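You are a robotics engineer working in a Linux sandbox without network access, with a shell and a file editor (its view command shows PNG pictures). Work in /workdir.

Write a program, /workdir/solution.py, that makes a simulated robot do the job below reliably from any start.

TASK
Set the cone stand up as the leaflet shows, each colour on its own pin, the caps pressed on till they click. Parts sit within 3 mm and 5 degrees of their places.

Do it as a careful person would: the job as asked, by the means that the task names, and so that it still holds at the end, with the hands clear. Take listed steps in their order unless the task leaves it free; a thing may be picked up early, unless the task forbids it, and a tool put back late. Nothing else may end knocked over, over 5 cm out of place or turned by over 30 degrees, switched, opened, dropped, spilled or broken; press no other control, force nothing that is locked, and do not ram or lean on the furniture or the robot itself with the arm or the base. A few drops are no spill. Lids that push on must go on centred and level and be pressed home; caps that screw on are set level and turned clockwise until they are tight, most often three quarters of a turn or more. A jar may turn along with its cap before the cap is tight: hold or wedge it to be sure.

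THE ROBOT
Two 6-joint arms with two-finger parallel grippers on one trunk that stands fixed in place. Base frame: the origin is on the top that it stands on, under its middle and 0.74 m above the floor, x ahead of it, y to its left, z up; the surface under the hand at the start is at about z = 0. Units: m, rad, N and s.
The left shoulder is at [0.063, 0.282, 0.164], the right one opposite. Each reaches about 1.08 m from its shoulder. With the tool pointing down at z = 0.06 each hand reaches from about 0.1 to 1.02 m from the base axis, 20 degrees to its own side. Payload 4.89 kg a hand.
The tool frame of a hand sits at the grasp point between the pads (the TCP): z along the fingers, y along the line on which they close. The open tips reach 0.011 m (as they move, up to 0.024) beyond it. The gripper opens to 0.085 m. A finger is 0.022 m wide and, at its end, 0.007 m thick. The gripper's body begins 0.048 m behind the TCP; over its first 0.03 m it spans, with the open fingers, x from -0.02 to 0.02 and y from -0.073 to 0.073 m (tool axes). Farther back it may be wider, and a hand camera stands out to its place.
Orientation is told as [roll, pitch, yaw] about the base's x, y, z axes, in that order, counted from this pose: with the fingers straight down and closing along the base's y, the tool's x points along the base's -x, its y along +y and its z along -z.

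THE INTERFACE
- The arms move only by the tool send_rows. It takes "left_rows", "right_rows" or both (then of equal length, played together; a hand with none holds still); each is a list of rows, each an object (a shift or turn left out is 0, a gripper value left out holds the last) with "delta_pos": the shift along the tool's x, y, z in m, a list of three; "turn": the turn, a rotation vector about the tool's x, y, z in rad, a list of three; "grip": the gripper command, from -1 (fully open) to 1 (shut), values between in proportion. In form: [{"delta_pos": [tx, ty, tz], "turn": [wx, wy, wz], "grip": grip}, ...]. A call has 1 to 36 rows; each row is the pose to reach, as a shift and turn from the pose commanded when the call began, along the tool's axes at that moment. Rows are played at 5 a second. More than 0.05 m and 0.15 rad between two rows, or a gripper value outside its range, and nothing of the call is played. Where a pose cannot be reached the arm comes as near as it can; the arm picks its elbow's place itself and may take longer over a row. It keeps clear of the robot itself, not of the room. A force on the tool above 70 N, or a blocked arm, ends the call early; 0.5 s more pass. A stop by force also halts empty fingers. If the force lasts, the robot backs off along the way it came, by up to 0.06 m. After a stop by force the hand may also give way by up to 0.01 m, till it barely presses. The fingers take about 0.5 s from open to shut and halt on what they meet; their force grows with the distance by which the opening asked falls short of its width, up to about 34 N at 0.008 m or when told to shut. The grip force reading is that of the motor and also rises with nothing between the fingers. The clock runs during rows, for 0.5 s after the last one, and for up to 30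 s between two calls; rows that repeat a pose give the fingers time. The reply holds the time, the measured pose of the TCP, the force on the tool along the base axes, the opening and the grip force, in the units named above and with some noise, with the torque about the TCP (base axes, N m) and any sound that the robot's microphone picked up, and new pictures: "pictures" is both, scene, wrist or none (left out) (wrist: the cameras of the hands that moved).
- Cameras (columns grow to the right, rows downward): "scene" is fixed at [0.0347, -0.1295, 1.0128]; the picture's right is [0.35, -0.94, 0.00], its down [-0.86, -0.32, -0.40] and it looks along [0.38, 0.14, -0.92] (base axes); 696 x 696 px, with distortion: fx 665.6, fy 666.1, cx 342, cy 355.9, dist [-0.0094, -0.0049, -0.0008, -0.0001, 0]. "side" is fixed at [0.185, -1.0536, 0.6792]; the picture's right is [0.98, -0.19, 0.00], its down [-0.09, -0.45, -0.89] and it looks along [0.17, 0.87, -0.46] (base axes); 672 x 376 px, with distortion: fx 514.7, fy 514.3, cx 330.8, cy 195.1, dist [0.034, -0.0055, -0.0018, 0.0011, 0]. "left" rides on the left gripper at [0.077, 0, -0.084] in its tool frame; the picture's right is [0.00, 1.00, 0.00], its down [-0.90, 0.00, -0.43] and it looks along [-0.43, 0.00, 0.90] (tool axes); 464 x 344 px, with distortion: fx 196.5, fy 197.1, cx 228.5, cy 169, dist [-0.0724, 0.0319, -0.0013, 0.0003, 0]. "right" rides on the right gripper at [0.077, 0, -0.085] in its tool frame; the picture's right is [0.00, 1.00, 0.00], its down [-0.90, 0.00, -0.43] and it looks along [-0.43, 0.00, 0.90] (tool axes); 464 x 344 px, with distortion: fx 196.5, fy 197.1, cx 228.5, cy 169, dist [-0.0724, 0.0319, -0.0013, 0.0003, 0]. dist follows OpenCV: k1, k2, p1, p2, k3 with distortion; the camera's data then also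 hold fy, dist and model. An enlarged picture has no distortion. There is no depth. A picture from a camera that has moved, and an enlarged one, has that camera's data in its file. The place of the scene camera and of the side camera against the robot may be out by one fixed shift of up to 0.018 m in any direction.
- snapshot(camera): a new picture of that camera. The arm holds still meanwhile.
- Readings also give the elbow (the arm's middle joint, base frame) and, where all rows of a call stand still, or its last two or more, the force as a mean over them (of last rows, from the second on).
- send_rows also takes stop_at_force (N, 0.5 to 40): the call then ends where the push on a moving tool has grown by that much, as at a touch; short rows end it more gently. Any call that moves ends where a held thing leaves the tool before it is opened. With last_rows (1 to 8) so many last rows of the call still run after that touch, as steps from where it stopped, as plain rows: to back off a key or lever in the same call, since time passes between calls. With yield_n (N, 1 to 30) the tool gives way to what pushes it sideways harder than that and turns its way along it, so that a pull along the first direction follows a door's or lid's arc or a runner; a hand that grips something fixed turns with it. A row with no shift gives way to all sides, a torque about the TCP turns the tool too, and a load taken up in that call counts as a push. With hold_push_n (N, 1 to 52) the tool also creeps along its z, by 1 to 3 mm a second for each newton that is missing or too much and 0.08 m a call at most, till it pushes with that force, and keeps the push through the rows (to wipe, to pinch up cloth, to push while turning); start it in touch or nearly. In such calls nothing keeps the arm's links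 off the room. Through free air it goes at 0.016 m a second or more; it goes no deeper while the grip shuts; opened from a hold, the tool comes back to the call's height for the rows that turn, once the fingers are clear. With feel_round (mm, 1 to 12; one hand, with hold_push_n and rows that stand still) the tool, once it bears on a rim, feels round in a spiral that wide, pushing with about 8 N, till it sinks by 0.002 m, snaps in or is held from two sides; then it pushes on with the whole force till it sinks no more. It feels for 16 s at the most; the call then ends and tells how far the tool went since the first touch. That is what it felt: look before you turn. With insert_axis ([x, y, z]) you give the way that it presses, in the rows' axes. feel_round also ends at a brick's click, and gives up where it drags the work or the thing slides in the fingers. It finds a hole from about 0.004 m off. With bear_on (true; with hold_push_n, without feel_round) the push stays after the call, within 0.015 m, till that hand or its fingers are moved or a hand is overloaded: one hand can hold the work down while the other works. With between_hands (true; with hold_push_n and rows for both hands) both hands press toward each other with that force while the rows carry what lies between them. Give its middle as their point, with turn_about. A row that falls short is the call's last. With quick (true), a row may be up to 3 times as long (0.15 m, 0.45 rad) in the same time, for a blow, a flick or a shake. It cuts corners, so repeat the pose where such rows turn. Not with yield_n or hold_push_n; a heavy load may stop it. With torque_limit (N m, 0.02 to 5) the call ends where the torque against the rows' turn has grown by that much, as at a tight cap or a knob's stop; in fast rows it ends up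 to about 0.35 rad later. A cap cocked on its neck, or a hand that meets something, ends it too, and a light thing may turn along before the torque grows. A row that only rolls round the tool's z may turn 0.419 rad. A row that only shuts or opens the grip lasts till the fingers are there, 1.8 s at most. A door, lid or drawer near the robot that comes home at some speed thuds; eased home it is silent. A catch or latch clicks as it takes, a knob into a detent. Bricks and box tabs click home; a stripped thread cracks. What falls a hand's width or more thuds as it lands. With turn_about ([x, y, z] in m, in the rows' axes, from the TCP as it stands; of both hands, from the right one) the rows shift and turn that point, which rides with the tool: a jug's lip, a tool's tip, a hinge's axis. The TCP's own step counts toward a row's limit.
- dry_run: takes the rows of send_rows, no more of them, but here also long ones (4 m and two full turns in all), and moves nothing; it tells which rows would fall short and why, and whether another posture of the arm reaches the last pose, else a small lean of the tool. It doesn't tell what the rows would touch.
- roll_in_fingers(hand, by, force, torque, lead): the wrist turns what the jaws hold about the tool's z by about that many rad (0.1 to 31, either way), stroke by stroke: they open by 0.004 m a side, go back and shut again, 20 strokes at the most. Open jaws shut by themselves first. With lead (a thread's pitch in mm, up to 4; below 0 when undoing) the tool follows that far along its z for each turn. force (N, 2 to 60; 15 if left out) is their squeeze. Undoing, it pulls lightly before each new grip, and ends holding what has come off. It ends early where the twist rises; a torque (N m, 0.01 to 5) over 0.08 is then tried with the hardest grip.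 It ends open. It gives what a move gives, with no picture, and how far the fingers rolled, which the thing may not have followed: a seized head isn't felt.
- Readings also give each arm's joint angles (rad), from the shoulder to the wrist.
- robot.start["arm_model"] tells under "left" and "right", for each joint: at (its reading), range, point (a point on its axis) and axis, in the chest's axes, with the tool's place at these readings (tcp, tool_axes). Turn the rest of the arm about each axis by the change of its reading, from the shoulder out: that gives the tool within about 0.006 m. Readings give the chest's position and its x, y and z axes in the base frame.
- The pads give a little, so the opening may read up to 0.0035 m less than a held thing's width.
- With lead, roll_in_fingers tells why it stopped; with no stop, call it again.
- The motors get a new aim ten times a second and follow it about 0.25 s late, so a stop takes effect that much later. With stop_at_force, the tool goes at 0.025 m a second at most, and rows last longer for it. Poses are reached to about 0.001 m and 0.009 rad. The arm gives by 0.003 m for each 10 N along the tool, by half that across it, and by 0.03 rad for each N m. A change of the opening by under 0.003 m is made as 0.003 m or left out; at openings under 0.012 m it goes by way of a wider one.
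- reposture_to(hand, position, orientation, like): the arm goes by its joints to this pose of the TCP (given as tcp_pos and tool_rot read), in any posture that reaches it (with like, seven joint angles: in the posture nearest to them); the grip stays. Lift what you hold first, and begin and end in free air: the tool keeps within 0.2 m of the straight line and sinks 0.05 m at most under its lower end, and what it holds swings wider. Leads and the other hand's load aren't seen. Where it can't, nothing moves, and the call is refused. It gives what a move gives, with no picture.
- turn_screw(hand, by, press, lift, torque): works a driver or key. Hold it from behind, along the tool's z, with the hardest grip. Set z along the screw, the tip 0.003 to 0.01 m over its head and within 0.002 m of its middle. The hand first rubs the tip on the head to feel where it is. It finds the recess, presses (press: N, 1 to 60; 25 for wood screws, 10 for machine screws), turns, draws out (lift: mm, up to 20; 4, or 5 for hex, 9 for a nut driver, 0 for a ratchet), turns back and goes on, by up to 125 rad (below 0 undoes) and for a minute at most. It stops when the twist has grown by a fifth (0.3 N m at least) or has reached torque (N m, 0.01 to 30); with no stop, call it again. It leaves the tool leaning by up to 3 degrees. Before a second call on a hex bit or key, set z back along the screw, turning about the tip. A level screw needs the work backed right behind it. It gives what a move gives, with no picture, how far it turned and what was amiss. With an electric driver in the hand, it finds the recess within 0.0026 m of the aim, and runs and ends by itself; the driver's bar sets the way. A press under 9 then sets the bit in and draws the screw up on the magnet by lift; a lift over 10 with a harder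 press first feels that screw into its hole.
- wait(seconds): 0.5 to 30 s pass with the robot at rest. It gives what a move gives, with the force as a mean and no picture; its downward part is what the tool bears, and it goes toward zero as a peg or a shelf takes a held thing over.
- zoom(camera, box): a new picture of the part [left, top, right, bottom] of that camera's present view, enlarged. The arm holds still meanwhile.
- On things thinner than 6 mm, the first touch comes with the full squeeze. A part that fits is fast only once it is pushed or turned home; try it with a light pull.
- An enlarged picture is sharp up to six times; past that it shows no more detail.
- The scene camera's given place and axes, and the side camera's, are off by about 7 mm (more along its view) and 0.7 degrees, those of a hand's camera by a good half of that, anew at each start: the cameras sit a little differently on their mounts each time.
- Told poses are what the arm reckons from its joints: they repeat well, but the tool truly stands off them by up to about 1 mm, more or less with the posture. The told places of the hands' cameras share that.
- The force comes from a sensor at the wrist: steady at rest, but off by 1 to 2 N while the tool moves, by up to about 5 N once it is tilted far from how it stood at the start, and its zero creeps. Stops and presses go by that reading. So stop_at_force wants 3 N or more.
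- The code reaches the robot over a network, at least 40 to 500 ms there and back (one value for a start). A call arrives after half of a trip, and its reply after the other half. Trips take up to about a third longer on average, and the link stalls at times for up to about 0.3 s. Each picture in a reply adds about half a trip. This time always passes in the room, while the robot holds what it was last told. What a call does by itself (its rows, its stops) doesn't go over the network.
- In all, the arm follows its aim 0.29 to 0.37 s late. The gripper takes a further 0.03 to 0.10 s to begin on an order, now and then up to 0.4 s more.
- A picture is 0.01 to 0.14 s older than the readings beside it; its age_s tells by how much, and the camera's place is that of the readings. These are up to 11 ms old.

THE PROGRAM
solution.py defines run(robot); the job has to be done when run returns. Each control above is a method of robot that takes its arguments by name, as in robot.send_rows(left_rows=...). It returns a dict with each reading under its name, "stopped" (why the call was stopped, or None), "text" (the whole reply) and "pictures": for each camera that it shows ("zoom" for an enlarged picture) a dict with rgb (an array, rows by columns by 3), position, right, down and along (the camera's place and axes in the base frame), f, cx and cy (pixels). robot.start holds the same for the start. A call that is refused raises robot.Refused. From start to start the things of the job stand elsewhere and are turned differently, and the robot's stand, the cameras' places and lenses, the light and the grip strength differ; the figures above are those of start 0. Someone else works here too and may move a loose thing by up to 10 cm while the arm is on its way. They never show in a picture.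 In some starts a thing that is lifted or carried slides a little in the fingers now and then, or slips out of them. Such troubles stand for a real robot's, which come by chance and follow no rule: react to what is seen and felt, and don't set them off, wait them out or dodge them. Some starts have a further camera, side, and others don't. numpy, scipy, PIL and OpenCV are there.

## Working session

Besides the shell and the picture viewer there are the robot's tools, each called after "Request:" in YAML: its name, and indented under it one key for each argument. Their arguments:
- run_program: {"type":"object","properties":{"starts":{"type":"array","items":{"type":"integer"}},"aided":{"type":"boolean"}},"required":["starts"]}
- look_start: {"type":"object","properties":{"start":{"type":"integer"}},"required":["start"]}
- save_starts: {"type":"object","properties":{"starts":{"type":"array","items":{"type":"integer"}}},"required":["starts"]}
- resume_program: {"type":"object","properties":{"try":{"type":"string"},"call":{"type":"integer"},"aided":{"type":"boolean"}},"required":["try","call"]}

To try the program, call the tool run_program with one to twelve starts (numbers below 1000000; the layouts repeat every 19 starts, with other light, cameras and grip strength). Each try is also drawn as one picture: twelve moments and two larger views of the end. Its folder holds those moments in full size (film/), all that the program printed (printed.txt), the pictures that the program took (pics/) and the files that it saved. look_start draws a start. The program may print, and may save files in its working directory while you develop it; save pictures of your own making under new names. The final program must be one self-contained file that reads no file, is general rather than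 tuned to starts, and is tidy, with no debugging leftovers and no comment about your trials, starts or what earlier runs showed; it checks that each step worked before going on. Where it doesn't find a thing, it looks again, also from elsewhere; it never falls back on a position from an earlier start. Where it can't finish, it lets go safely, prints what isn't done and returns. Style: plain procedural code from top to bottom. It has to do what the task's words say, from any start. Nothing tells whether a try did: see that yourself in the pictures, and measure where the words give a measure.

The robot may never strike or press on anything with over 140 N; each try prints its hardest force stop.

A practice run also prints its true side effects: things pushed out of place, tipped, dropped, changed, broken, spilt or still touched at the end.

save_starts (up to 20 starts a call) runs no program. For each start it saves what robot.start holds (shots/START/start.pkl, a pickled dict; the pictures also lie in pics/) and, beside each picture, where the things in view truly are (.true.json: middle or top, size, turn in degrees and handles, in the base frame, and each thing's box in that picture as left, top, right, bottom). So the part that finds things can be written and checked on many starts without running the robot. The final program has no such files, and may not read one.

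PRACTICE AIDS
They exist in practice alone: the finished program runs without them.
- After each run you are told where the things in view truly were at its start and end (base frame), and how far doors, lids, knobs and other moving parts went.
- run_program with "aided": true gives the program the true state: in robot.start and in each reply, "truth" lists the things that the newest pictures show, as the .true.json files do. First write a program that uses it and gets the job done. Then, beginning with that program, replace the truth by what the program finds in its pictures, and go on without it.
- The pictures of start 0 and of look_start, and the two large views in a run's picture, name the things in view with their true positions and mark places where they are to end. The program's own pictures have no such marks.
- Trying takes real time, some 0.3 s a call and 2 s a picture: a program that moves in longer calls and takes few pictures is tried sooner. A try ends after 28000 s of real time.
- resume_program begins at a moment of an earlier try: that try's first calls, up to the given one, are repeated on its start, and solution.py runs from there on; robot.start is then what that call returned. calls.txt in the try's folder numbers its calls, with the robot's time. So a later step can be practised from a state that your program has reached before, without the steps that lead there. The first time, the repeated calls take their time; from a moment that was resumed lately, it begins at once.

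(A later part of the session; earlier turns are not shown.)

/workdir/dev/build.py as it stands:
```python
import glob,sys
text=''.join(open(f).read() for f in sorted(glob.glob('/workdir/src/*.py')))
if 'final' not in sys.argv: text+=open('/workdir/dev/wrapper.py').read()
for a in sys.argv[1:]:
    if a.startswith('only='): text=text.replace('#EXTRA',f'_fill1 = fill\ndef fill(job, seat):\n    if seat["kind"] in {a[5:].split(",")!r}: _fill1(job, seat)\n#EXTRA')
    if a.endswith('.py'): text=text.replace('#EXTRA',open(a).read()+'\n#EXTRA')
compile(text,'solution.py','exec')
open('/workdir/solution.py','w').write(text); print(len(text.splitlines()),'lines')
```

```bash
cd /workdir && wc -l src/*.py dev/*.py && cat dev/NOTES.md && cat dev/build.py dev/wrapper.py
```

```text
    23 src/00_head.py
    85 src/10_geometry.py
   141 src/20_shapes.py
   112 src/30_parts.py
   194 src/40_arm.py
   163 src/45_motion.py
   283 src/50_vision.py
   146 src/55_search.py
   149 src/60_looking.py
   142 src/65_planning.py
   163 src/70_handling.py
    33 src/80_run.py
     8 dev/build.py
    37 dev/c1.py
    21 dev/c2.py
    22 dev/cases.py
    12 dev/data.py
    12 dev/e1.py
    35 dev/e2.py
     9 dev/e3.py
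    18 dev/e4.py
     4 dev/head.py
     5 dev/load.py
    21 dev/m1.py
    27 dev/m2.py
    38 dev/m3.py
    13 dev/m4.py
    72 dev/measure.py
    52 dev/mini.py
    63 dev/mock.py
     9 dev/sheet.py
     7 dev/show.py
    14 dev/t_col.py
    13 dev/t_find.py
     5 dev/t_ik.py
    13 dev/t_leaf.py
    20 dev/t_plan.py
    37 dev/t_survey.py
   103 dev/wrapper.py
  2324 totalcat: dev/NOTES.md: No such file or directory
```

```bash
cd /workdir && cat src/00_head.py src/10_geometry.py src/20_shapes.py src/30_parts.py
```

```text
"""Assembles the cone stand as its leaflet shows: holders, cones, caps, mast, guide.

The hand cameras survey the table and are calibrated on the stand's base. Every part is
measured by matching the edges of its model, both before it is taken and again in the hand,
is lowered into place under a force limit, and is looked at once more after it is let go.
"""
import itertools

import cv2
import numpy as np
from scipy.linalg import block_diag
from scipy.spatial import cKDTree
from scipy.spatial.transform import Rotation

HANDS = ("left", "right")
OTHER = {"left": "right", "right": "left"}
SIDE = {"left": 1, "right": -1}


class Setback(Exception):
    """A step did not work out and may be tried again."""


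# ---------------------------------------------------------------- geometry

UP = np.array([0.0, 0.0, 1.0])
TOOL_DOWN = np.diag([-1.0, 1.0, -1.0])


def pose(position=(0, 0, 0), rotation=None):
    """A 4 x 4 pose."""
    out = np.eye(4)
    out[:3, 3] = position
    if rotation is not None:
        out[:3, :3] = rotation
    return out


def turn(vector):
    return cv2.Rodrigues(np.asarray(vector, float))[0]


def turn_vector(rotation):
    return Rotation.from_matrix(rotation).as_rotvec()


def nudge(six):
    """The pose made of a shift and a rotation vector."""
    return pose(six[:3], turn(six[3:]))


def inverse(frame):
    return pose(-frame[:3, :3].T @ frame[:3, 3], frame[:3, :3].T)


def place(frame, points):
    """Points of a frame, told in its parent's axes."""
    return np.asarray(points, float) @ frame[:3, :3].T + frame[:3, 3]


def shifted(frame, shift):
    return pose(frame[:3, 3] + shift, frame[:3, :3])


def unit(vectors):
    return vectors / np.maximum(np.linalg.norm(vectors, axis=-1, keepdims=True), 1e-12)


def angle_between(first, second):
    return float(np.arccos(np.clip(unit(first) @ unit(second), -1, 1)))


def heading(vector):
    return float(np.arctan2(vector[1], vector[0]))


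def wrap(angle, period=2 * np.pi):
    return (angle + period / 2) % period - period / 2


def flat_pose(x, y, yaw=0.0, z=0.0):
    return pose((x, y, z), turn(UP * yaw))


def tool_rotation(yaw, lean=0.0):
    """Fingers down, turned by yaw; a positive lean lifts the camera over the fingers."""
    return turn(UP * yaw) @ TOOL_DOWN @ turn((0, lean, 0))


def aligning(source, target):
    """The shortest rotation that takes one direction to another."""
    axis = np.cross(source, target)
    if np.linalg.norm(axis) < 1e-9:
        axis = np.cross(source, np.roll(source, 1) + (0.1, 0.2, 0.3))
    return turn(unit(axis) * angle_between(source, target))


def between(first, second, share):
    spin = turn_vector(first[:3, :3].T @ second[:3, :3])
    return pose(first[:3, 3] + share * (second[:3, 3] - first[:3, 3]), first[:3, :3] @ turn(spin * share))


def gap(first, second):
    """Distance and angle between two poses."""
    return (float(np.linalg.norm(first[:3, 3] - second[:3, 3])),
            float(np.linalg.norm(turn_vector(first[:3, :3].T @ second[:3, :3]))))


# ---------------------------------------------------------------- shapes

def box(one, other, rounding=0.0):
    """A solid box between two corners, given in mm."""
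    low, high = np.minimum(one, other) / 1000, np.maximum(one, other) / 1000
    return {"kind": "box", "centre": (low + high) / 2, "half": (high - low) / 2, "rounding": rounding / 1000,
            "planes": np.vstack([np.c_[np.eye(3), high], np.c_[-np.eye(3), -low]]),
            "corners": np.array(list(itertools.product(*zip(low, high))))}


def lathe(profile, at=(0, 0)):
    """A convex solid of revolution from (radius, height) pairs, bottom to top, in mm."""
    profile, centre = np.array(profile) / 1000, np.r_[at, 0] / 1000
    angles = np.linspace(0, 2 * np.pi, 20, endpoint=False)
    planes = [[0, 0, -1, -profile[0, 1]], [0, 0, 1, profile[-1, 1]]]
    for (r0, z0), (r1, z1) in zip(profile, profile[1:]):
        outward, upward = unit(np.array([z1 - z0, r0 - r1]))
        normals = np.c_[outward * np.cos(angles), outward * np.sin(angles), np.full(20, upward)]
        planes.extend(np.c_[normals, normals @ centre + 0.987 * outward * r0 + upward * z0])
    corners = [centre + (r * np.cos(a), r * np.sin(a), z) for r, z in profile for a in angles]
    return {"kind": "lathe", "centre": centre, "profile": profile,
            "planes": np.array(planes), "corners": np.array(corners)}


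def filler(shape):
    """A solid that takes up room but whose edges are not matched in pictures."""
    return dict(shape, kind="filler")


def hole(centre, radius, square=False, facing=1):
    """The rim of a hole in a face that looks along z (facing 1) or against it (-1), in mm."""
    return {"kind": "hole", "centre": np.array(centre) / 1000, "radius": radius / 1000,
            "square": square, "facing": facing}


def spread(length, step):
    """Evenly spread shares of a length, clear of its ends."""
    count = int(np.clip(length / step, 3, 60))
    return (np.arange(count) + 0.5) / count


def ring(radius, step):
    angles = 2 * np.pi * spread(2 * np.pi * radius + 8 * step, step)
    return (np.c_[np.cos(angles), np.sin(angles), 0 * angles],
            np.c_[-np.sin(angles), np.cos(angles), 0 * angles])


def box_edges(shape, eye, step):
    """Outline of a box seen from eye; a sharp box also shows its inner edges."""
    half, rounding, axes = shape["half"], shape["rounding"], np.eye(3)
    for along, sign_a, sign_b in itertools.product(range(3), (-1, 1), (-1, 1)):
        a, b = (along + 1) % 3, (along + 2) % 3
        seen = int(sign_a * eye[a] > half[a] - rounding) + int(sign_b * eye[b] > half[b] - rounding)
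        if seen == 0 or (seen == 2 and rounding):
            continue
        corner = sign_a * (half[a] - rounding) * axes[a] + sign_b * (half[b] - rounding) * axes[b]
        outward = unit(np.cross(axes[along], eye - corner))
        outward = outward * np.sign(outward @ (sign_a * axes[a] + sign_b * axes[b]))
        length = 2 * (half[along] - 1.5 * rounding)
        points = corner + rounding * outward + np.outer((spread(length, step) - 0.5) * length, axes[along])
        yield points, np.tile(axes[along], (len(points), 1))


def lathe_edges(shape, eye, step):
    """Rims and flanks of a solid of revolution seen from eye."""
    profile = shape["profile"]
    slopes = np.diff(profile, axis=0)
    normals = np.vstack([[0, -1], unit(np.c_[slopes[:, 1], -slopes[:, 0]]), [0, 1]])
    for index, (radius, height) in enumerate(profile):
        outward, tangents = ring(radius, step)
        points = radius * outward + height * UP
        seen = [np.sum((n[0] * outward + n[1] * UP) * (eye - points), axis=1) > 0
                for n in normals[index:index + 2]]
        keep = (seen[0] | seen[1]) if normals[index] @ normals[index + 1] < 0.92 else (seen[0] ^ seen[1])
        yield points[keep], tangents[keep]
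    for (r0, z0), (r1, z1), (outward, upward) in zip(profile, profile[1:], normals[1:]):
        cosine = (r0 * outward - upward * (eye[2] - z0)) / (outward * np.hypot(*eye[:2]) + 1e-12)
        if abs(cosine) < 1:
            for angle in heading(eye) + np.arccos(cosine) * np.array([-1, 1]):
                side = np.array([np.cos(angle), np.sin(angle), 0])
                start, end = r0 * side + z0 * UP, r1 * side + z1 * UP
                shares = spread(np.linalg.norm(end - start), step)
                yield start + np.outer(shares, end - start), np.tile(unit(end - start), (len(shares), 1))


def hole_edges(shape, eye, step):
    radius = shape["radius"]
    if eye[2] * shape["facing"] < 0.25 * np.linalg.norm(eye):
        return
    if not shape["square"]:
        outward, tangents = ring(radius, step)
        yield radius * outward, tangents
        return
    shares = (spread(4 * radius, step) - 0.5) * 1.5 * radius
    for outward in np.array([(1, 0, 0), (0, 1, 0), (-1, 0, 0), (0, -1, 0)], float):
        tangent = np.cross(UP, outward)
        yield radius * outward + np.outer(shares, tangent), np.tile(tangent, (len(shares), 1))


EDGE_MAKERS = {"box": box_edges, "lathe": lathe_edges, "hole": hole_edges, "filler": lambda *_: ()}


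def solids(model):
    return [shape for shape in model if shape["kind"] != "hole"]


def corners_of(model):
    return np.vstack([shape["corners"] for shape in solids(model)])


def distance_to(model, points):
    """A lower bound on how far points are from a model, in its frame; below 0 inside it."""
    return np.min([(points @ shape["planes"][:, :3].T - shape["planes"][:, 3]).max(axis=-1)
                   for shape in solids(model)], axis=0)


def hidden_by(model, eye, points, margin):
    """Which points lie behind a model, grown by margin, as seen from eye (all in its frame)."""
    hidden = np.zeros(len(points), bool)
    for shape in solids(model):
        normals, offsets = shape["planes"][:, :3], shape["planes"][:, 3] + margin
        rate = (points - eye) @ normals.T
        meet = (offsets - normals @ eye) / np.where(np.abs(rate) < 1e-12, 1e-12, rate)
        hidden |= np.where(rate < 0, meet, 0).max(axis=1).clip(0) < np.where(rate >= 0, meet, 1).min(axis=1).clip(None, 1)
    return hidden


def model_edges(model, eye, step):
    """Points and tangents of the edges that a model shows to eye."""
    points, tangents = [np.zeros((0, 3))], [np.zeros((0, 3))]
    for shape in model:
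        found = list(EDGE_MAKERS[shape["kind"]](shape, eye - shape["centre"], step))
        if found:
            own = np.vstack([edge[0] for edge in found]) + shape["centre"]
            others = [other for other in model if other is not shape and other["kind"] != "filler"]
            keep = ~hidden_by(others, eye, own, -0.0003)
            points.append(own[keep])
            tangents.append(np.vstack([edge[1] for edge in found])[keep])
    return np.vstack(points), np.vstack(tangents)


# ---------------------------------------------------------------- the parts

PINS = [(-82, -18), (0, -18), (82, -18)]
SOCKET = (0, 44)
PLATE_TOP = 0.018
CONE_ORDER = ("red", "teal", "yellow")

# Each part's z is up once assembled, with the origin in the middle of its underside.
MODELS = {
    "base": [box((-125, -65, 0), (125, 65, 18), 4), box((-13, 31, 13), (13, 57, 58), 1.1),
             hole(SOCKET + (57.8,), 6.37, square=True)]
            + [lathe([(3, 18), (3, 142.5), (1.35, 146)], pin) for pin in PINS],
    "leaflet": [box((-210, 0, 0), (210, 1, 301), 0.4), filler(box((-210, 1, 0), (210, 60, 301))),
                filler(box((-210, 60, 30), (210, 170, 160)))],
    "holder": [lathe([(25, 0), (25, 4)]), lathe([(20.5, 4), (16, 37.8), (14, 41)]),
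               hole((0, 0, 41), 3.5), hole((0, 0, 0), 4.5, facing=-1)],
    "cone": [lathe([(24.5, 0), (23.5, 9)]), lathe([(26.3, 9), (29.3, 13.3), (20.4, 98), (12, 102.3)]),
             lathe([(12, 102.3), (10.5, 113.2)]), hole((0, 0, 113.2), 6.85), hole((0, 0, 0), 21, facing=-1)],
    "cap": [lathe([(16, 0), (16, 10), (13, 13.6)]), hole((0, 0, 0), 4.2, facing=-1)],
    "mast": [box((-6, -6, 0), (6, 6, 250))],
    "guide": [box((-95, -12.5, 25.2), (95, 12.5, 30.8), 1.4), box((-12.6, -12.6, 0), (12.6, 12.6, 27), 1.3),
              hole((0, 0, 0.2), 6.37, square=True, facing=-1)]
             + [filler(box((x - 6, -1.5, 30), (x + 6, 1.5, 43))) for x in (-82, 0, 82)],
}
MIDDLES = {kind: (corners_of(model[:2]).min(axis=0) + corners_of(model[:2]).max(axis=0)) / 2
           for kind, model in MODELS.items()}

# Spheres (x, y, z, radius in mm) that enclose a part while it is carried.
LOAD_SPHERES = {
    "holder": [(0, 0, 8, 27), (0, 0, 26, 22)],
    "cone": [(0, 0, 15, 32), (0, 0, 45, 30), (0, 0, 75, 27), (0, 0, 97, 22)],
    "cap": [(0, 0, 6, 18)],
    "mast": [(0, 0, z, 11) for z in np.linspace(5, 245, 17)],
    "guide": [(x, 0, 30, 17) for x in np.linspace(-86, 86, 11)] + [(0, 0, 10, 21)],
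}


def symmetries(kind):
    """Poses in a part's frame that leave it looking the same."""
    count = {"mast": 4, "guide": 2}.get(kind, 24)
    spins = [flat_pose(0, 0, 2 * np.pi * index / count) for index in range(count)]
    if kind == "mast":
        spins += [pose((0, 0, 0.25), turn((np.pi, 0, 0))) @ spin for spin in spins]
    return spins


def resting(kind, rotation):
    """The pose of a part that rests on the table, turned so, with its middle over the origin."""
    middle = rotation @ MIDDLES[kind]
    return pose((-middle[0], -middle[1], -(corners_of(MODELS[kind]) @ rotation[2]).min()), rotation)


def lying(kind, degrees, axis=(0, 1, 0)):
    return resting(kind, turn(np.radians(degrees) * np.array(axis)))


# The ways in which each part can rest, the usual one first.
RESTS = {
    "base": [pose()],
    "leaflet": [pose((0, -0.0965, 0), turn((-np.radians(30), 0, 0)))],
    "holder": [lying("holder", 0), lying("holder", 180), lying("holder", 105)],
    "cone": [lying("cone", 0), lying("cone", 96)],
    "cap": [lying("cap", 0), lying("cap", 180), lying("cap", 90)],
    "mast": [lying("mast", 90)],
    "guide": [lying("guide", 0), lying("guide", 90, (1, 0, 0)), lying("guide", 17),
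              lying("guide", 132, (1, 0, 0))],
}

# The robot's own camera post.
POST = [lathe([(58, 0), (58, 90)], (-10, 0)), box((-110, -30, 85), (74, 30, 118)),
        box((-70, -25, 110), (12, 25, 220)), box((-110, -25, 220), (-15, 25, 400)),
        box((-220, -25, 400), (-55, 25, 720)), box((-230, -80, 700), (-20, 80, 900))]


def new_part(kind, colour):
    return {"kind": kind, "colour": colour, "model": MODELS[kind], "pose": None, "last_seen": None,
            "hand": None, "grip": None, "width": None, "seat": None, "clicked": False}


def name_of(part):
    return f"{part['colour']} cone" if part["kind"] == "cone" else part["kind"]


def middle_of(part, at=None):
    return place(part["pose"] if at is None else at, MIDDLES[part["kind"]])


def known(job, without=()):
    """Everything whose place is known."""
    return [part for part in job["parts"] if part["pose"] is not None and all(part is not p for p in without)]


def load_of(job, hand):
    return next((part for part in job["parts"] if part["hand"] == hand), None)


def lose(part):
    """Notes that a part is no longer where it was."""
    part.update(last_seen=middle_of(part), hand=None, seat=None, pose=None, clicked=False)


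def set_pose(job, part, at):
    """Notes where a part is; what is fitted to the base goes along with it."""
    if part is job["base"]:
        for other in known(job):
            if other["seat"]:
                other["pose"] = at @ inverse(part["pose"]) @ other["pose"]
    if part["hand"]:
        part["grip"] = inverse(tool(job, part["hand"])) @ at
    part["pose"] = at
```

```bash
cd /workdir && cat src/40_arm.py src/45_motion.py
```

```text
# ---------------------------------------------------------------- the arms and the room they need

SHOULDER_HEIGHT, SHOULDER_OFFSET, WRIST_OFFSET = 0.164, 0.138, 0.134
UPPER_ARM, FOREARM, WRIST_LINK, HAND_LENGTH = 0.425, 0.392, 0.100, 0.242
JOINT_RANGES = np.array([(-2.9, 2.9), (-1.6, 1.9), (0.35, 2.75), (-1.05, 4.65), (0.3, 2.84), (-2.95, 2.95)])
FULLY_OPEN = 0.085

# An arm's spheres run from its foot to its load; these are the indices at which its sections begin.
SHOULDER, ELBOW, WRIST, HAND, LOAD = 3, 16, 35, 39, 69
BLOCKED = 1000.0


def tool(job, hand):
    state = job["state"]
    rotation = Rotation.from_euler("xyz", state[f"{hand}_tool_rot"]).as_matrix()
    return pose(state[f"{hand}_tcp_pos"], rotation @ TOOL_DOWN)


def opening_of(job, hand):
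    return float(np.clip(job["state"][f"{hand}_gripper_width"], 0, FULLY_OPEN))


def finger_tip(opening):
    """How far the tips reach beyond the TCP."""
    return 0.024 - 0.057 + np.sqrt(0.057 ** 2 - (opening / 2 - 0.006) ** 2)


def gripper_model(opening):
    """What the hand's own camera sees of the gripper."""
    half, tip = 500 * opening, 1000 * finger_tip(opening)
    model = [box((-19, -44, -72), (19, 44, -47))]
    for side in (-1, 1):
        model += [box((-11, side * half, tip - 39), (11, side * (half + 8), tip)),
                  box((-8, side * half, tip - 39), (8, side * (half + 14), tip - 5)),
                  box((-15, side * (half - 1), -72), (15, side * 76, tip - 37)),
                  box((-19, side * (half / 2 - 1), -72), (19, side * (half + 10), tip - 58))]
    return model


def hand_spheres(opening, load=None, grip=None):
    """Rows of x, y, z and radius in the tool's frame; the first twelve are the finger pads."""
    half, tip = 500 * opening, 1000 * finger_tip(opening)
    spheres = [(x, side * (half + y), tip - z, radius) for side in (-1, 1) for x in (-6, 6)
               for y, z, radius in ((4, 4, 5.5), (6.5, 14, 7.5), (6.5, 28, 7.5))]
    for side in (-1, 1):
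        near = np.array([0, side * (half + 23), tip - 51])
        far = np.array([0, side * 57, -68 - 20 * (opening / FULLY_OPEN) ** 2])
        spheres += [(*(near + share * (far - near)), 14) for share in (0, 0.5, 1)]
        spheres += [(0, side * (half + 8), tip - 45, 14), (0, side * 22, -72, 23)]
    spheres += [(0, 0, -68, 22), (-42, 0, -95, 22), (-42, 0, -108, 22), (81, 0, -99, 20), (55, 0, -114, 10)]
    spheres += [(0, 0, -z, 44) for z in (122, 150, 180)]
    spheres = np.array(spheres, float) / 1000
    if load is not None:
        carried = np.array(LOAD_SPHERES[load["kind"]], float) / 1000
        spheres = np.vstack([spheres, np.c_[place(grip, carried[:, :3]), carried[:, 3]]])
    return spheres


def level_axes(azimuth):
    ahead = np.c_[np.cos(azimuth), np.sin(azimuth), 0 * azimuth]
    return ahead, np.cross(UP, ahead)


def joints_for(job, hand, tools):
    """Joint angles, elbow up, for tool poses; NaN out of reach."""
    tools = np.asarray(tools).reshape(-1, 4, 4)
    along, across = tools[:, :3, 2], tools[:, :3, 0]
    out = tools[:, :3, 3] - HAND_LENGTH * along - job["feet"][hand] - SHOULDER_HEIGHT * UP
    with np.errstate(invalid="ignore"):
        azimuth = np.arctan2(out[:, 1], out[:, 0]) + SIDE[hand] * np.arcsin(WRIST_OFFSET / np.hypot(*out.T[:2]))
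        ahead, left = level_axes(azimuth)
        link = unit(np.cross(along, left))
        forward, upward = np.sum((out - WRIST_LINK * link) * ahead, axis=1), (out - WRIST_LINK * link)[:, 2]
        bend = np.arccos((forward ** 2 + upward ** 2 - UPPER_ARM ** 2 - FOREARM ** 2) / (2 * UPPER_ARM * FOREARM))
    lift = np.arctan2(forward, upward) - np.arctan2(FOREARM * np.sin(bend), UPPER_ARM + FOREARM * np.cos(bend))
    pitch = np.arctan2(-link[:, 2], np.sum(link * ahead, axis=1))
    roll = np.arctan2(np.sum(np.cross(-link, across) * along, axis=1), -np.sum(link * across, axis=1))
    return np.c_[azimuth, lift, bend, lift + bend - pitch, np.arccos(np.sum(along * left, axis=1).clip(-1, 1)), roll]


def arm_chain(job, hand, joints):
    """For rows of joint angles: the tool poses, and centres and radii of spheres from foot to wrist."""
    azimuth, lift, bend, nod, swivel, roll = np.atleast_2d(joints).T[:, :, None]
    ahead, left = level_axes(azimuth[:, 0])
    inward = -SIDE[hand] * left
    link = np.cos(lift + bend - nod) * ahead - np.sin(lift + bend - nod) * UP
    along = np.cos(swivel) * left + np.sin(swivel) * np.cross(left, link)
    across = -np.cos(roll) * link - np.sin(roll) * np.cross(along, link)
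    shoulder = job["feet"][hand] + SHOULDER_HEIGHT * UP + 0 * ahead
    elbow = shoulder + UPPER_ARM * (np.sin(lift) * ahead + np.cos(lift) * UP)
    cuff = elbow + FOREARM * (np.sin(lift + bend) * ahead + np.cos(lift + bend) * UP)
    wrist = cuff + WRIST_OFFSET * inward + WRIST_LINK * link
    tools = np.tile(np.eye(4), (len(wrist), 1, 1))
    tools[:, :3] = np.stack([across, np.cross(along, across), along, wrist + HAND_LENGTH * along], axis=-1)

    stretches = [(shoulder - 0.134 * UP, shoulder, 3, 0.075),
                 (shoulder + 0.07 * inward, shoulder + 0.16 * inward, 4, 0.064),
                 (shoulder + SHOULDER_OFFSET * inward, elbow + SHOULDER_OFFSET * inward, 9, 0.056),
                 (elbow + 0.16 * inward, elbow, 5, 0.066), (elbow, cuff, 10, 0.048),
                 (cuff - 0.005 * inward, cuff + WRIST_OFFSET * inward, 4, 0.05),
                 (wrist - 0.115 * link, wrist - 0.05 * link, 2, 0.052),
                 (wrist - 0.015 * along, wrist + 0.03 * along, 2, 0.052)]
    centres = [first + share * (last - first) for first, last, count, _ in stretches
               for share in np.linspace(0, 1, count)]
    radii = [radius for _, _, count, radius in stretches for _ in range(count)]
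    return tools, np.stack(centres, axis=1), np.array(radii)


def arm_spheres(job, hand, joints, own=None):
    """Centres and radii of the spheres round an arm; own, if given, are those of its hand and load."""
    if own is None:
        load = load_of(job, hand)
        own = hand_spheres(opening_of(job, hand), load, load and load["grip"])
    tools, centres, radii = arm_chain(job, hand, joints)
    in_room = np.einsum("nij,kj->nki", tools[:, :3, :3], own[:, :3]) + tools[:, None, :3, 3]
    return np.nan_to_num(np.concatenate([centres, in_room], axis=1), nan=-9.0), np.r_[radii, own[:, 3]]


def standing_spheres(job, hand):
    centres, radii = arm_spheres(job, hand, joints_for(job, hand, tool(job, hand)))
    return centres[0], radii


def sphere_gaps(centres, radii, other_centres, other_radii):
    """For each posture, the least gap between two sets of spheres."""
    squares = (np.sum(centres ** 2, axis=-1)[..., None] + np.sum(other_centres ** 2, axis=-1)[..., None, :]
               - 2 * centres @ np.swapaxes(other_centres, -1, -2))
    return (np.sqrt(squares.clip(0)) - radii[:, None] - other_radii).min(axis=(1, 2))


def model_gaps(model, at, centres, radii):
    """For each posture, the least gap between its spheres and a model."""
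    local = place(inverse(at), centres)
    corners = corners_of(model)
    gaps = np.linalg.norm(local - local.clip(corners.min(axis=0), corners.max(axis=0)), axis=-1)
    near = gaps - radii < 0.04
    gaps[near] = np.maximum(distance_to(model, local[near]), np.where(gaps[near] > 0, gaps[near], -1))
    return (gaps - radii).min(axis=1)


def room_gaps(job, joints, centres, radii, without=(), landing=False):
    """For each posture, the gaps to the table, the walls, the robot's fixed parts and every thing.

    When landing, the finger pads may come close to the table and the load may touch what it is set on.
    """
    in_range = np.all((joints > JOINT_RANGES[:, 0]) & (joints < JOINT_RANGES[:, 1]), axis=1)
    heights = centres[..., 2] - radii
    heights[:, :SHOULDER] = 1
    if landing:
        heights[:, HAND:HAND + 12] = heights[:, LOAD:] = 1
    moving, sizes = centres[:, SHOULDER:], radii[SHOULDER:]
    gaps = [np.where(in_range, 1.0, -1.0), heights.min(axis=1),
            (job["walls"] - moving[..., :2] - sizes[:, None]).min(axis=(1, 2)),
            model_gaps(POST, pose(), moving, sizes),
            sphere_gaps(centres[:, WRIST:], radii[WRIST:], centres[:, :ELBOW], radii[:ELBOW]),
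            (job["clutter"].query(moving, distance_upper_bound=0.15)[0] - sizes).min(axis=1).clip(0.003, 1)]
    for part in known(job, without):
        if not part["hand"]:
            end = LOAD if landing and (part is job["base"] or part["seat"]) else None
            gaps.append(model_gaps(part["model"], part["pose"], centres[:, SHOULDER:end], radii[SHOULDER:end]))
    return np.stack(gaps, axis=1)


def risk(gaps):
    """A cost for each posture that rises as its gaps close, and is very high where one is shut."""
    return np.exp(-gaps.clip(0) / 0.012).sum(axis=-1) + BLOCKED * (gaps.min(axis=-1) < 0.001)


def parkings(job, hand):
    """Postures in which an arm can wait, its hand held high."""
    outward = (0.0, 0.3, -0.3, -0.6, 0.7, 1.1, 1.6, 2.1)
    joints = np.array([(SIDE[hand] * azimuth, lift, bend, lift + bend, np.pi / 2, 0)
                       for lift, bend in ((-0.3, 1.6), (-0.65, 1.6)) for azimuth in outward])
    return joints[room_gaps(job, joints, *arm_spheres(job, hand, joints)).min(axis=1) > 0.005]


def prospects(job, hand, columns, own=None, without=(), landing=False):
    """For each run of tool poses, its risk with the other arm parked as well as it can be."""
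    count = len(columns)
    joints = joints_for(job, hand, columns)
    centres, radii = arm_spheres(job, hand, joints, own)
    gaps = room_gaps(job, joints, centres, radii, without, landing)
    costs = risk(gaps.reshape(count, -1, gaps.shape[1]).min(axis=1))
    steps = np.abs(np.diff(joints.reshape(count, -1, 6), axis=1)).max(axis=(1, 2), initial=0)
    costs += BLOCKED * (steps > 1) + 0.02 * np.nan_to_num(np.abs(joints[:, 5])).reshape(count, -1).max(axis=1)
    open_runs = np.flatnonzero(costs < BLOCKED)
    if len(open_runs):
        centres = centres.reshape(count, -1, *centres.shape[1:])[open_runs][:, [0, -1]].reshape(-1, *centres.shape[1:])
        others, sizes = arm_spheres(job, OTHER[hand], parkings(job, OTHER[hand]))
        apart = [sphere_gaps(centres, radii, other, sizes).reshape(-1, 2).min(axis=1) for other in others]
        costs[open_runs] += risk(np.max(apart, axis=0, initial=0)[:, None] - 0.01)
    return costs


# ---------------------------------------------------------------- moving

def note(job, reply):
    """Takes in a reply of the robot."""
    job["state"] = reply
    job["sounds"].append(str(reply.get("heard", "")))
    for part in job["parts"]:
        if part["hand"]:
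            part["pose"] = tool(job, part["hand"]) @ part["grip"]


def rows_to(job, hand, tools):
    steps = inverse(tool(job, hand)) @ np.asarray(tools)
    return {f"{hand}_rows": [{"delta_pos": step[:3, 3].tolist(), "turn": turn_vector(step[:3, :3]).tolist()}
                             for step in steps]}


def check_load(job, hand):
    load = load_of(job, hand)
    if load and opening_of(job, hand) < load["width"] - 0.008:
        lose(load)
        raise Setback(f"the {name_of(load)} slipped out of the {hand} hand")


def play(job, hand, tools, **options):
    """Runs the tool through poses; tells whether a touch or a block stopped it."""
    for first in range(0, len(tools), 24):
        note(job, job["robot"].send_rows(**rows_to(job, hand, tools[first:first + 24]), **options))
        check_load(job, hand)
        if job["state"]["stopped"]:
            return True
    return False


def line(start, end, step=0.03):
    distance, angle = gap(start, end)
    count = int(max(distance / step, angle / 0.1)) + 1
    return [between(start, end, (index + 1) / count) for index in range(count)]


def glide(job, hand, target):
    """A straight move through free air."""
    if play(job, hand, line(tool(job, hand), target)) or gap(tool(job, hand), target)[0] > 0.008:
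        raise Setback(f"the {hand} arm was held up")


def rise(job, hand, height):
    glide(job, hand, shifted(tool(job, hand), height * UP))


def feel_down(job, hand, depth, step, force, axis=UP):
    """Lowers the tool in small steps; tells whether it met that force."""
    start = tool(job, hand)
    return depth > 0 and play(job, hand, line(start, shifted(start, -depth * axis), step), stop_at_force=force)


def settle(job, hand, target, point=(0, 0, 0), tolerance=0.0003):
    """Goes to a pose close by, then shifts until a point of the tool's frame is where it belongs."""
    glide(job, hand, target)
    for _ in range(4):
        miss = place(target, point) - place(tool(job, hand), point)
        if np.linalg.norm(miss) < tolerance:
            break
        glide(job, hand, shifted(tool(job, hand), miss))


def set_opening(job, hand, opening):
    grip = float(np.clip(1 - 2 * opening / FULLY_OPEN, -1, 1))
    note(job, job["robot"].send_rows(**{f"{hand}_rows": [{"grip": grip}]}))


def in_reach(job, hand, tools):
    """Asks the robot whether it could follow a run of poses."""
    chosen = np.unique(np.linspace(len(tools) - 1, 0, 30).astype(int))
    return "fall short" not in job["robot"].dry_run(**rows_to(job, hand, [tools[index] for index in chosen]))["text"]


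def swing(job, hand, first, last):
    """Evenly spaced postures from one to another, close enough to be played as rows."""
    joints = np.linspace(first, last, 20)
    tools = arm_chain(job, hand, joints)[0]
    shifts = np.linalg.norm(np.diff(tools[:, :3, 3], axis=0), axis=1)
    turns = np.linalg.norm(np.diff(tools[:, :3, :3], axis=0), axis=(1, 2)) / np.sqrt(2)
    count = int(max(19 * shifts.max() / 0.04, 19 * turns.max() / 0.12, np.abs(last - first).max() / 0.12)) + 1
    return np.linspace(first, last, count + 1)[1:]


def route_cost(job, hand, legs):
    """The length of a route, weighed by its risk and by how low it sweeps over the table."""
    joints = np.vstack([joints_for(job, hand, tool(job, hand))] + legs)
    joints = np.vstack([np.linspace(first, last, 2, endpoint=False) for first, last in zip(joints, joints[1:])])
    steps = np.abs(np.diff(joints, axis=0, append=joints[-1:])).max(axis=1)
    if not steps.max() < 0.5:
        return np.inf
    centres, radii = arm_spheres(job, hand, joints)
    gaps = np.c_[room_gaps(job, joints, centres, radii),
                 sphere_gaps(centres, radii, *standing_spheres(job, OTHER[hand])) - 0.01]
    gaps = gaps + (0.0015 - gaps[0]).clip(0)
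    lowest = (centres[:, HAND:, 2] - radii[HAND:]).min(axis=1)
    sweep = np.linalg.norm(np.diff(centres[:, HAND:, :2], axis=0, append=centres[-1:, HAND:, :2]), axis=-1).max(axis=1)
    hazard = risk(gaps)
    return steps @ (1 + 25 * hazard) + BLOCKED * (hazard.max() >= BLOCKED) + 400 * sweep @ (0.17 - lowest).clip(0)


def routes(job, hand, goal, vias):
    """Ways to a goal: straight up, swinging across by one of some postures, and straight down."""
    start = tool(job, hand)
    rises = {tuple(round(max(0.0, height - end[2, 3]), 3) for end in (start, goal))
             for height in (0, 0.22, 0.3, 0.38, 0.46, 0.56)}
    for (up, down), via in itertools.product(sorted(rises), vias):
        climb = joints_for(job, hand, line(start, shifted(start, up * UP)))
        drop = joints_for(job, hand, [shifted(goal, down * UP)] + line(shifted(goal, down * UP), goal))
        stops = np.vstack([climb[-1], *via, drop[0]])
        if np.isfinite(stops).all():
            across = [swing(job, hand, first, last) for first, last in zip(stops, stops[1:])]
            yield ([climb] if up else []) + across + ([drop[1:]] if down else [])


def travel(job, hand, goal, onward=()):
    """Takes the tool to a goal by a clear route, if it can go on from there through some more poses."""
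    middle = joints_for(job, hand, [tool(job, hand), goal]).mean(axis=0)
    rated = []
    for vias in ([()], [[parking] for parking in parkings(job, hand)[:4]],
                 [[middle + job["random"].normal(0, 0.45, 6)] for _ in range(25)]):
        rated += [(route_cost(job, hand, legs), legs) for legs in routes(job, hand, goal, vias)]
        rated.sort(key=lambda entry: entry[0])
        if rated and rated[0][0] < 25:
            break
    for cost, legs in rated[:4]:
        legs = [arm_chain(job, hand, leg)[0] for leg in legs]
        if cost < BLOCKED and in_reach(job, hand, [*np.vstack(legs), *onward]):
            for leg in legs:
                if play(job, hand, leg) or gap(tool(job, hand), leg[-1])[0] > 0.015:
                    raise Setback(f"the {hand} arm was held up")
            return True
    return False


def make_room(job, hand, tools):
    """Parks the other arm clear of where a hand is to work."""
    other = OTHER[hand]
    postures = parkings(job, other)
    working = arm_spheres(job, hand, joints_for(job, hand, [tools[0], tools[-1]]))
    centres, radii = arm_spheres(job, other, postures)
    apart = np.array([sphere_gaps(*working, parked, radii).min() for parked in centres])
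    away = np.abs(postures - joints_for(job, other, tool(job, other))).max(axis=1)
    merit = apart.clip(None, 0.09) - 0.01 * away - 0.005 * np.abs(postures[:, 0])
    merit -= 0.05 * risk(room_gaps(job, postures, centres, radii))
    for index in np.argsort(-merit)[:4]:
        if apart[index] > 0.01 and (away[index] < 0.05 or travel(job, other, arm_chain(job, other, postures[index])[0][0])):
            return True
    return False


def go_to(job, hand, tools):
    """Brings a hand to the first of a run of poses; tells whether there was a way."""
    if make_room(job, hand, tools) and travel(job, hand, tools[0], tools[1:]):
        return True
    retreat = arm_chain(job, hand, parkings(job, hand)[:1])[0]
    return (len(retreat) > 0 and travel(job, hand, retreat[0])
            and make_room(job, hand, tools) and travel(job, hand, tools[0], tools[1:]))
```

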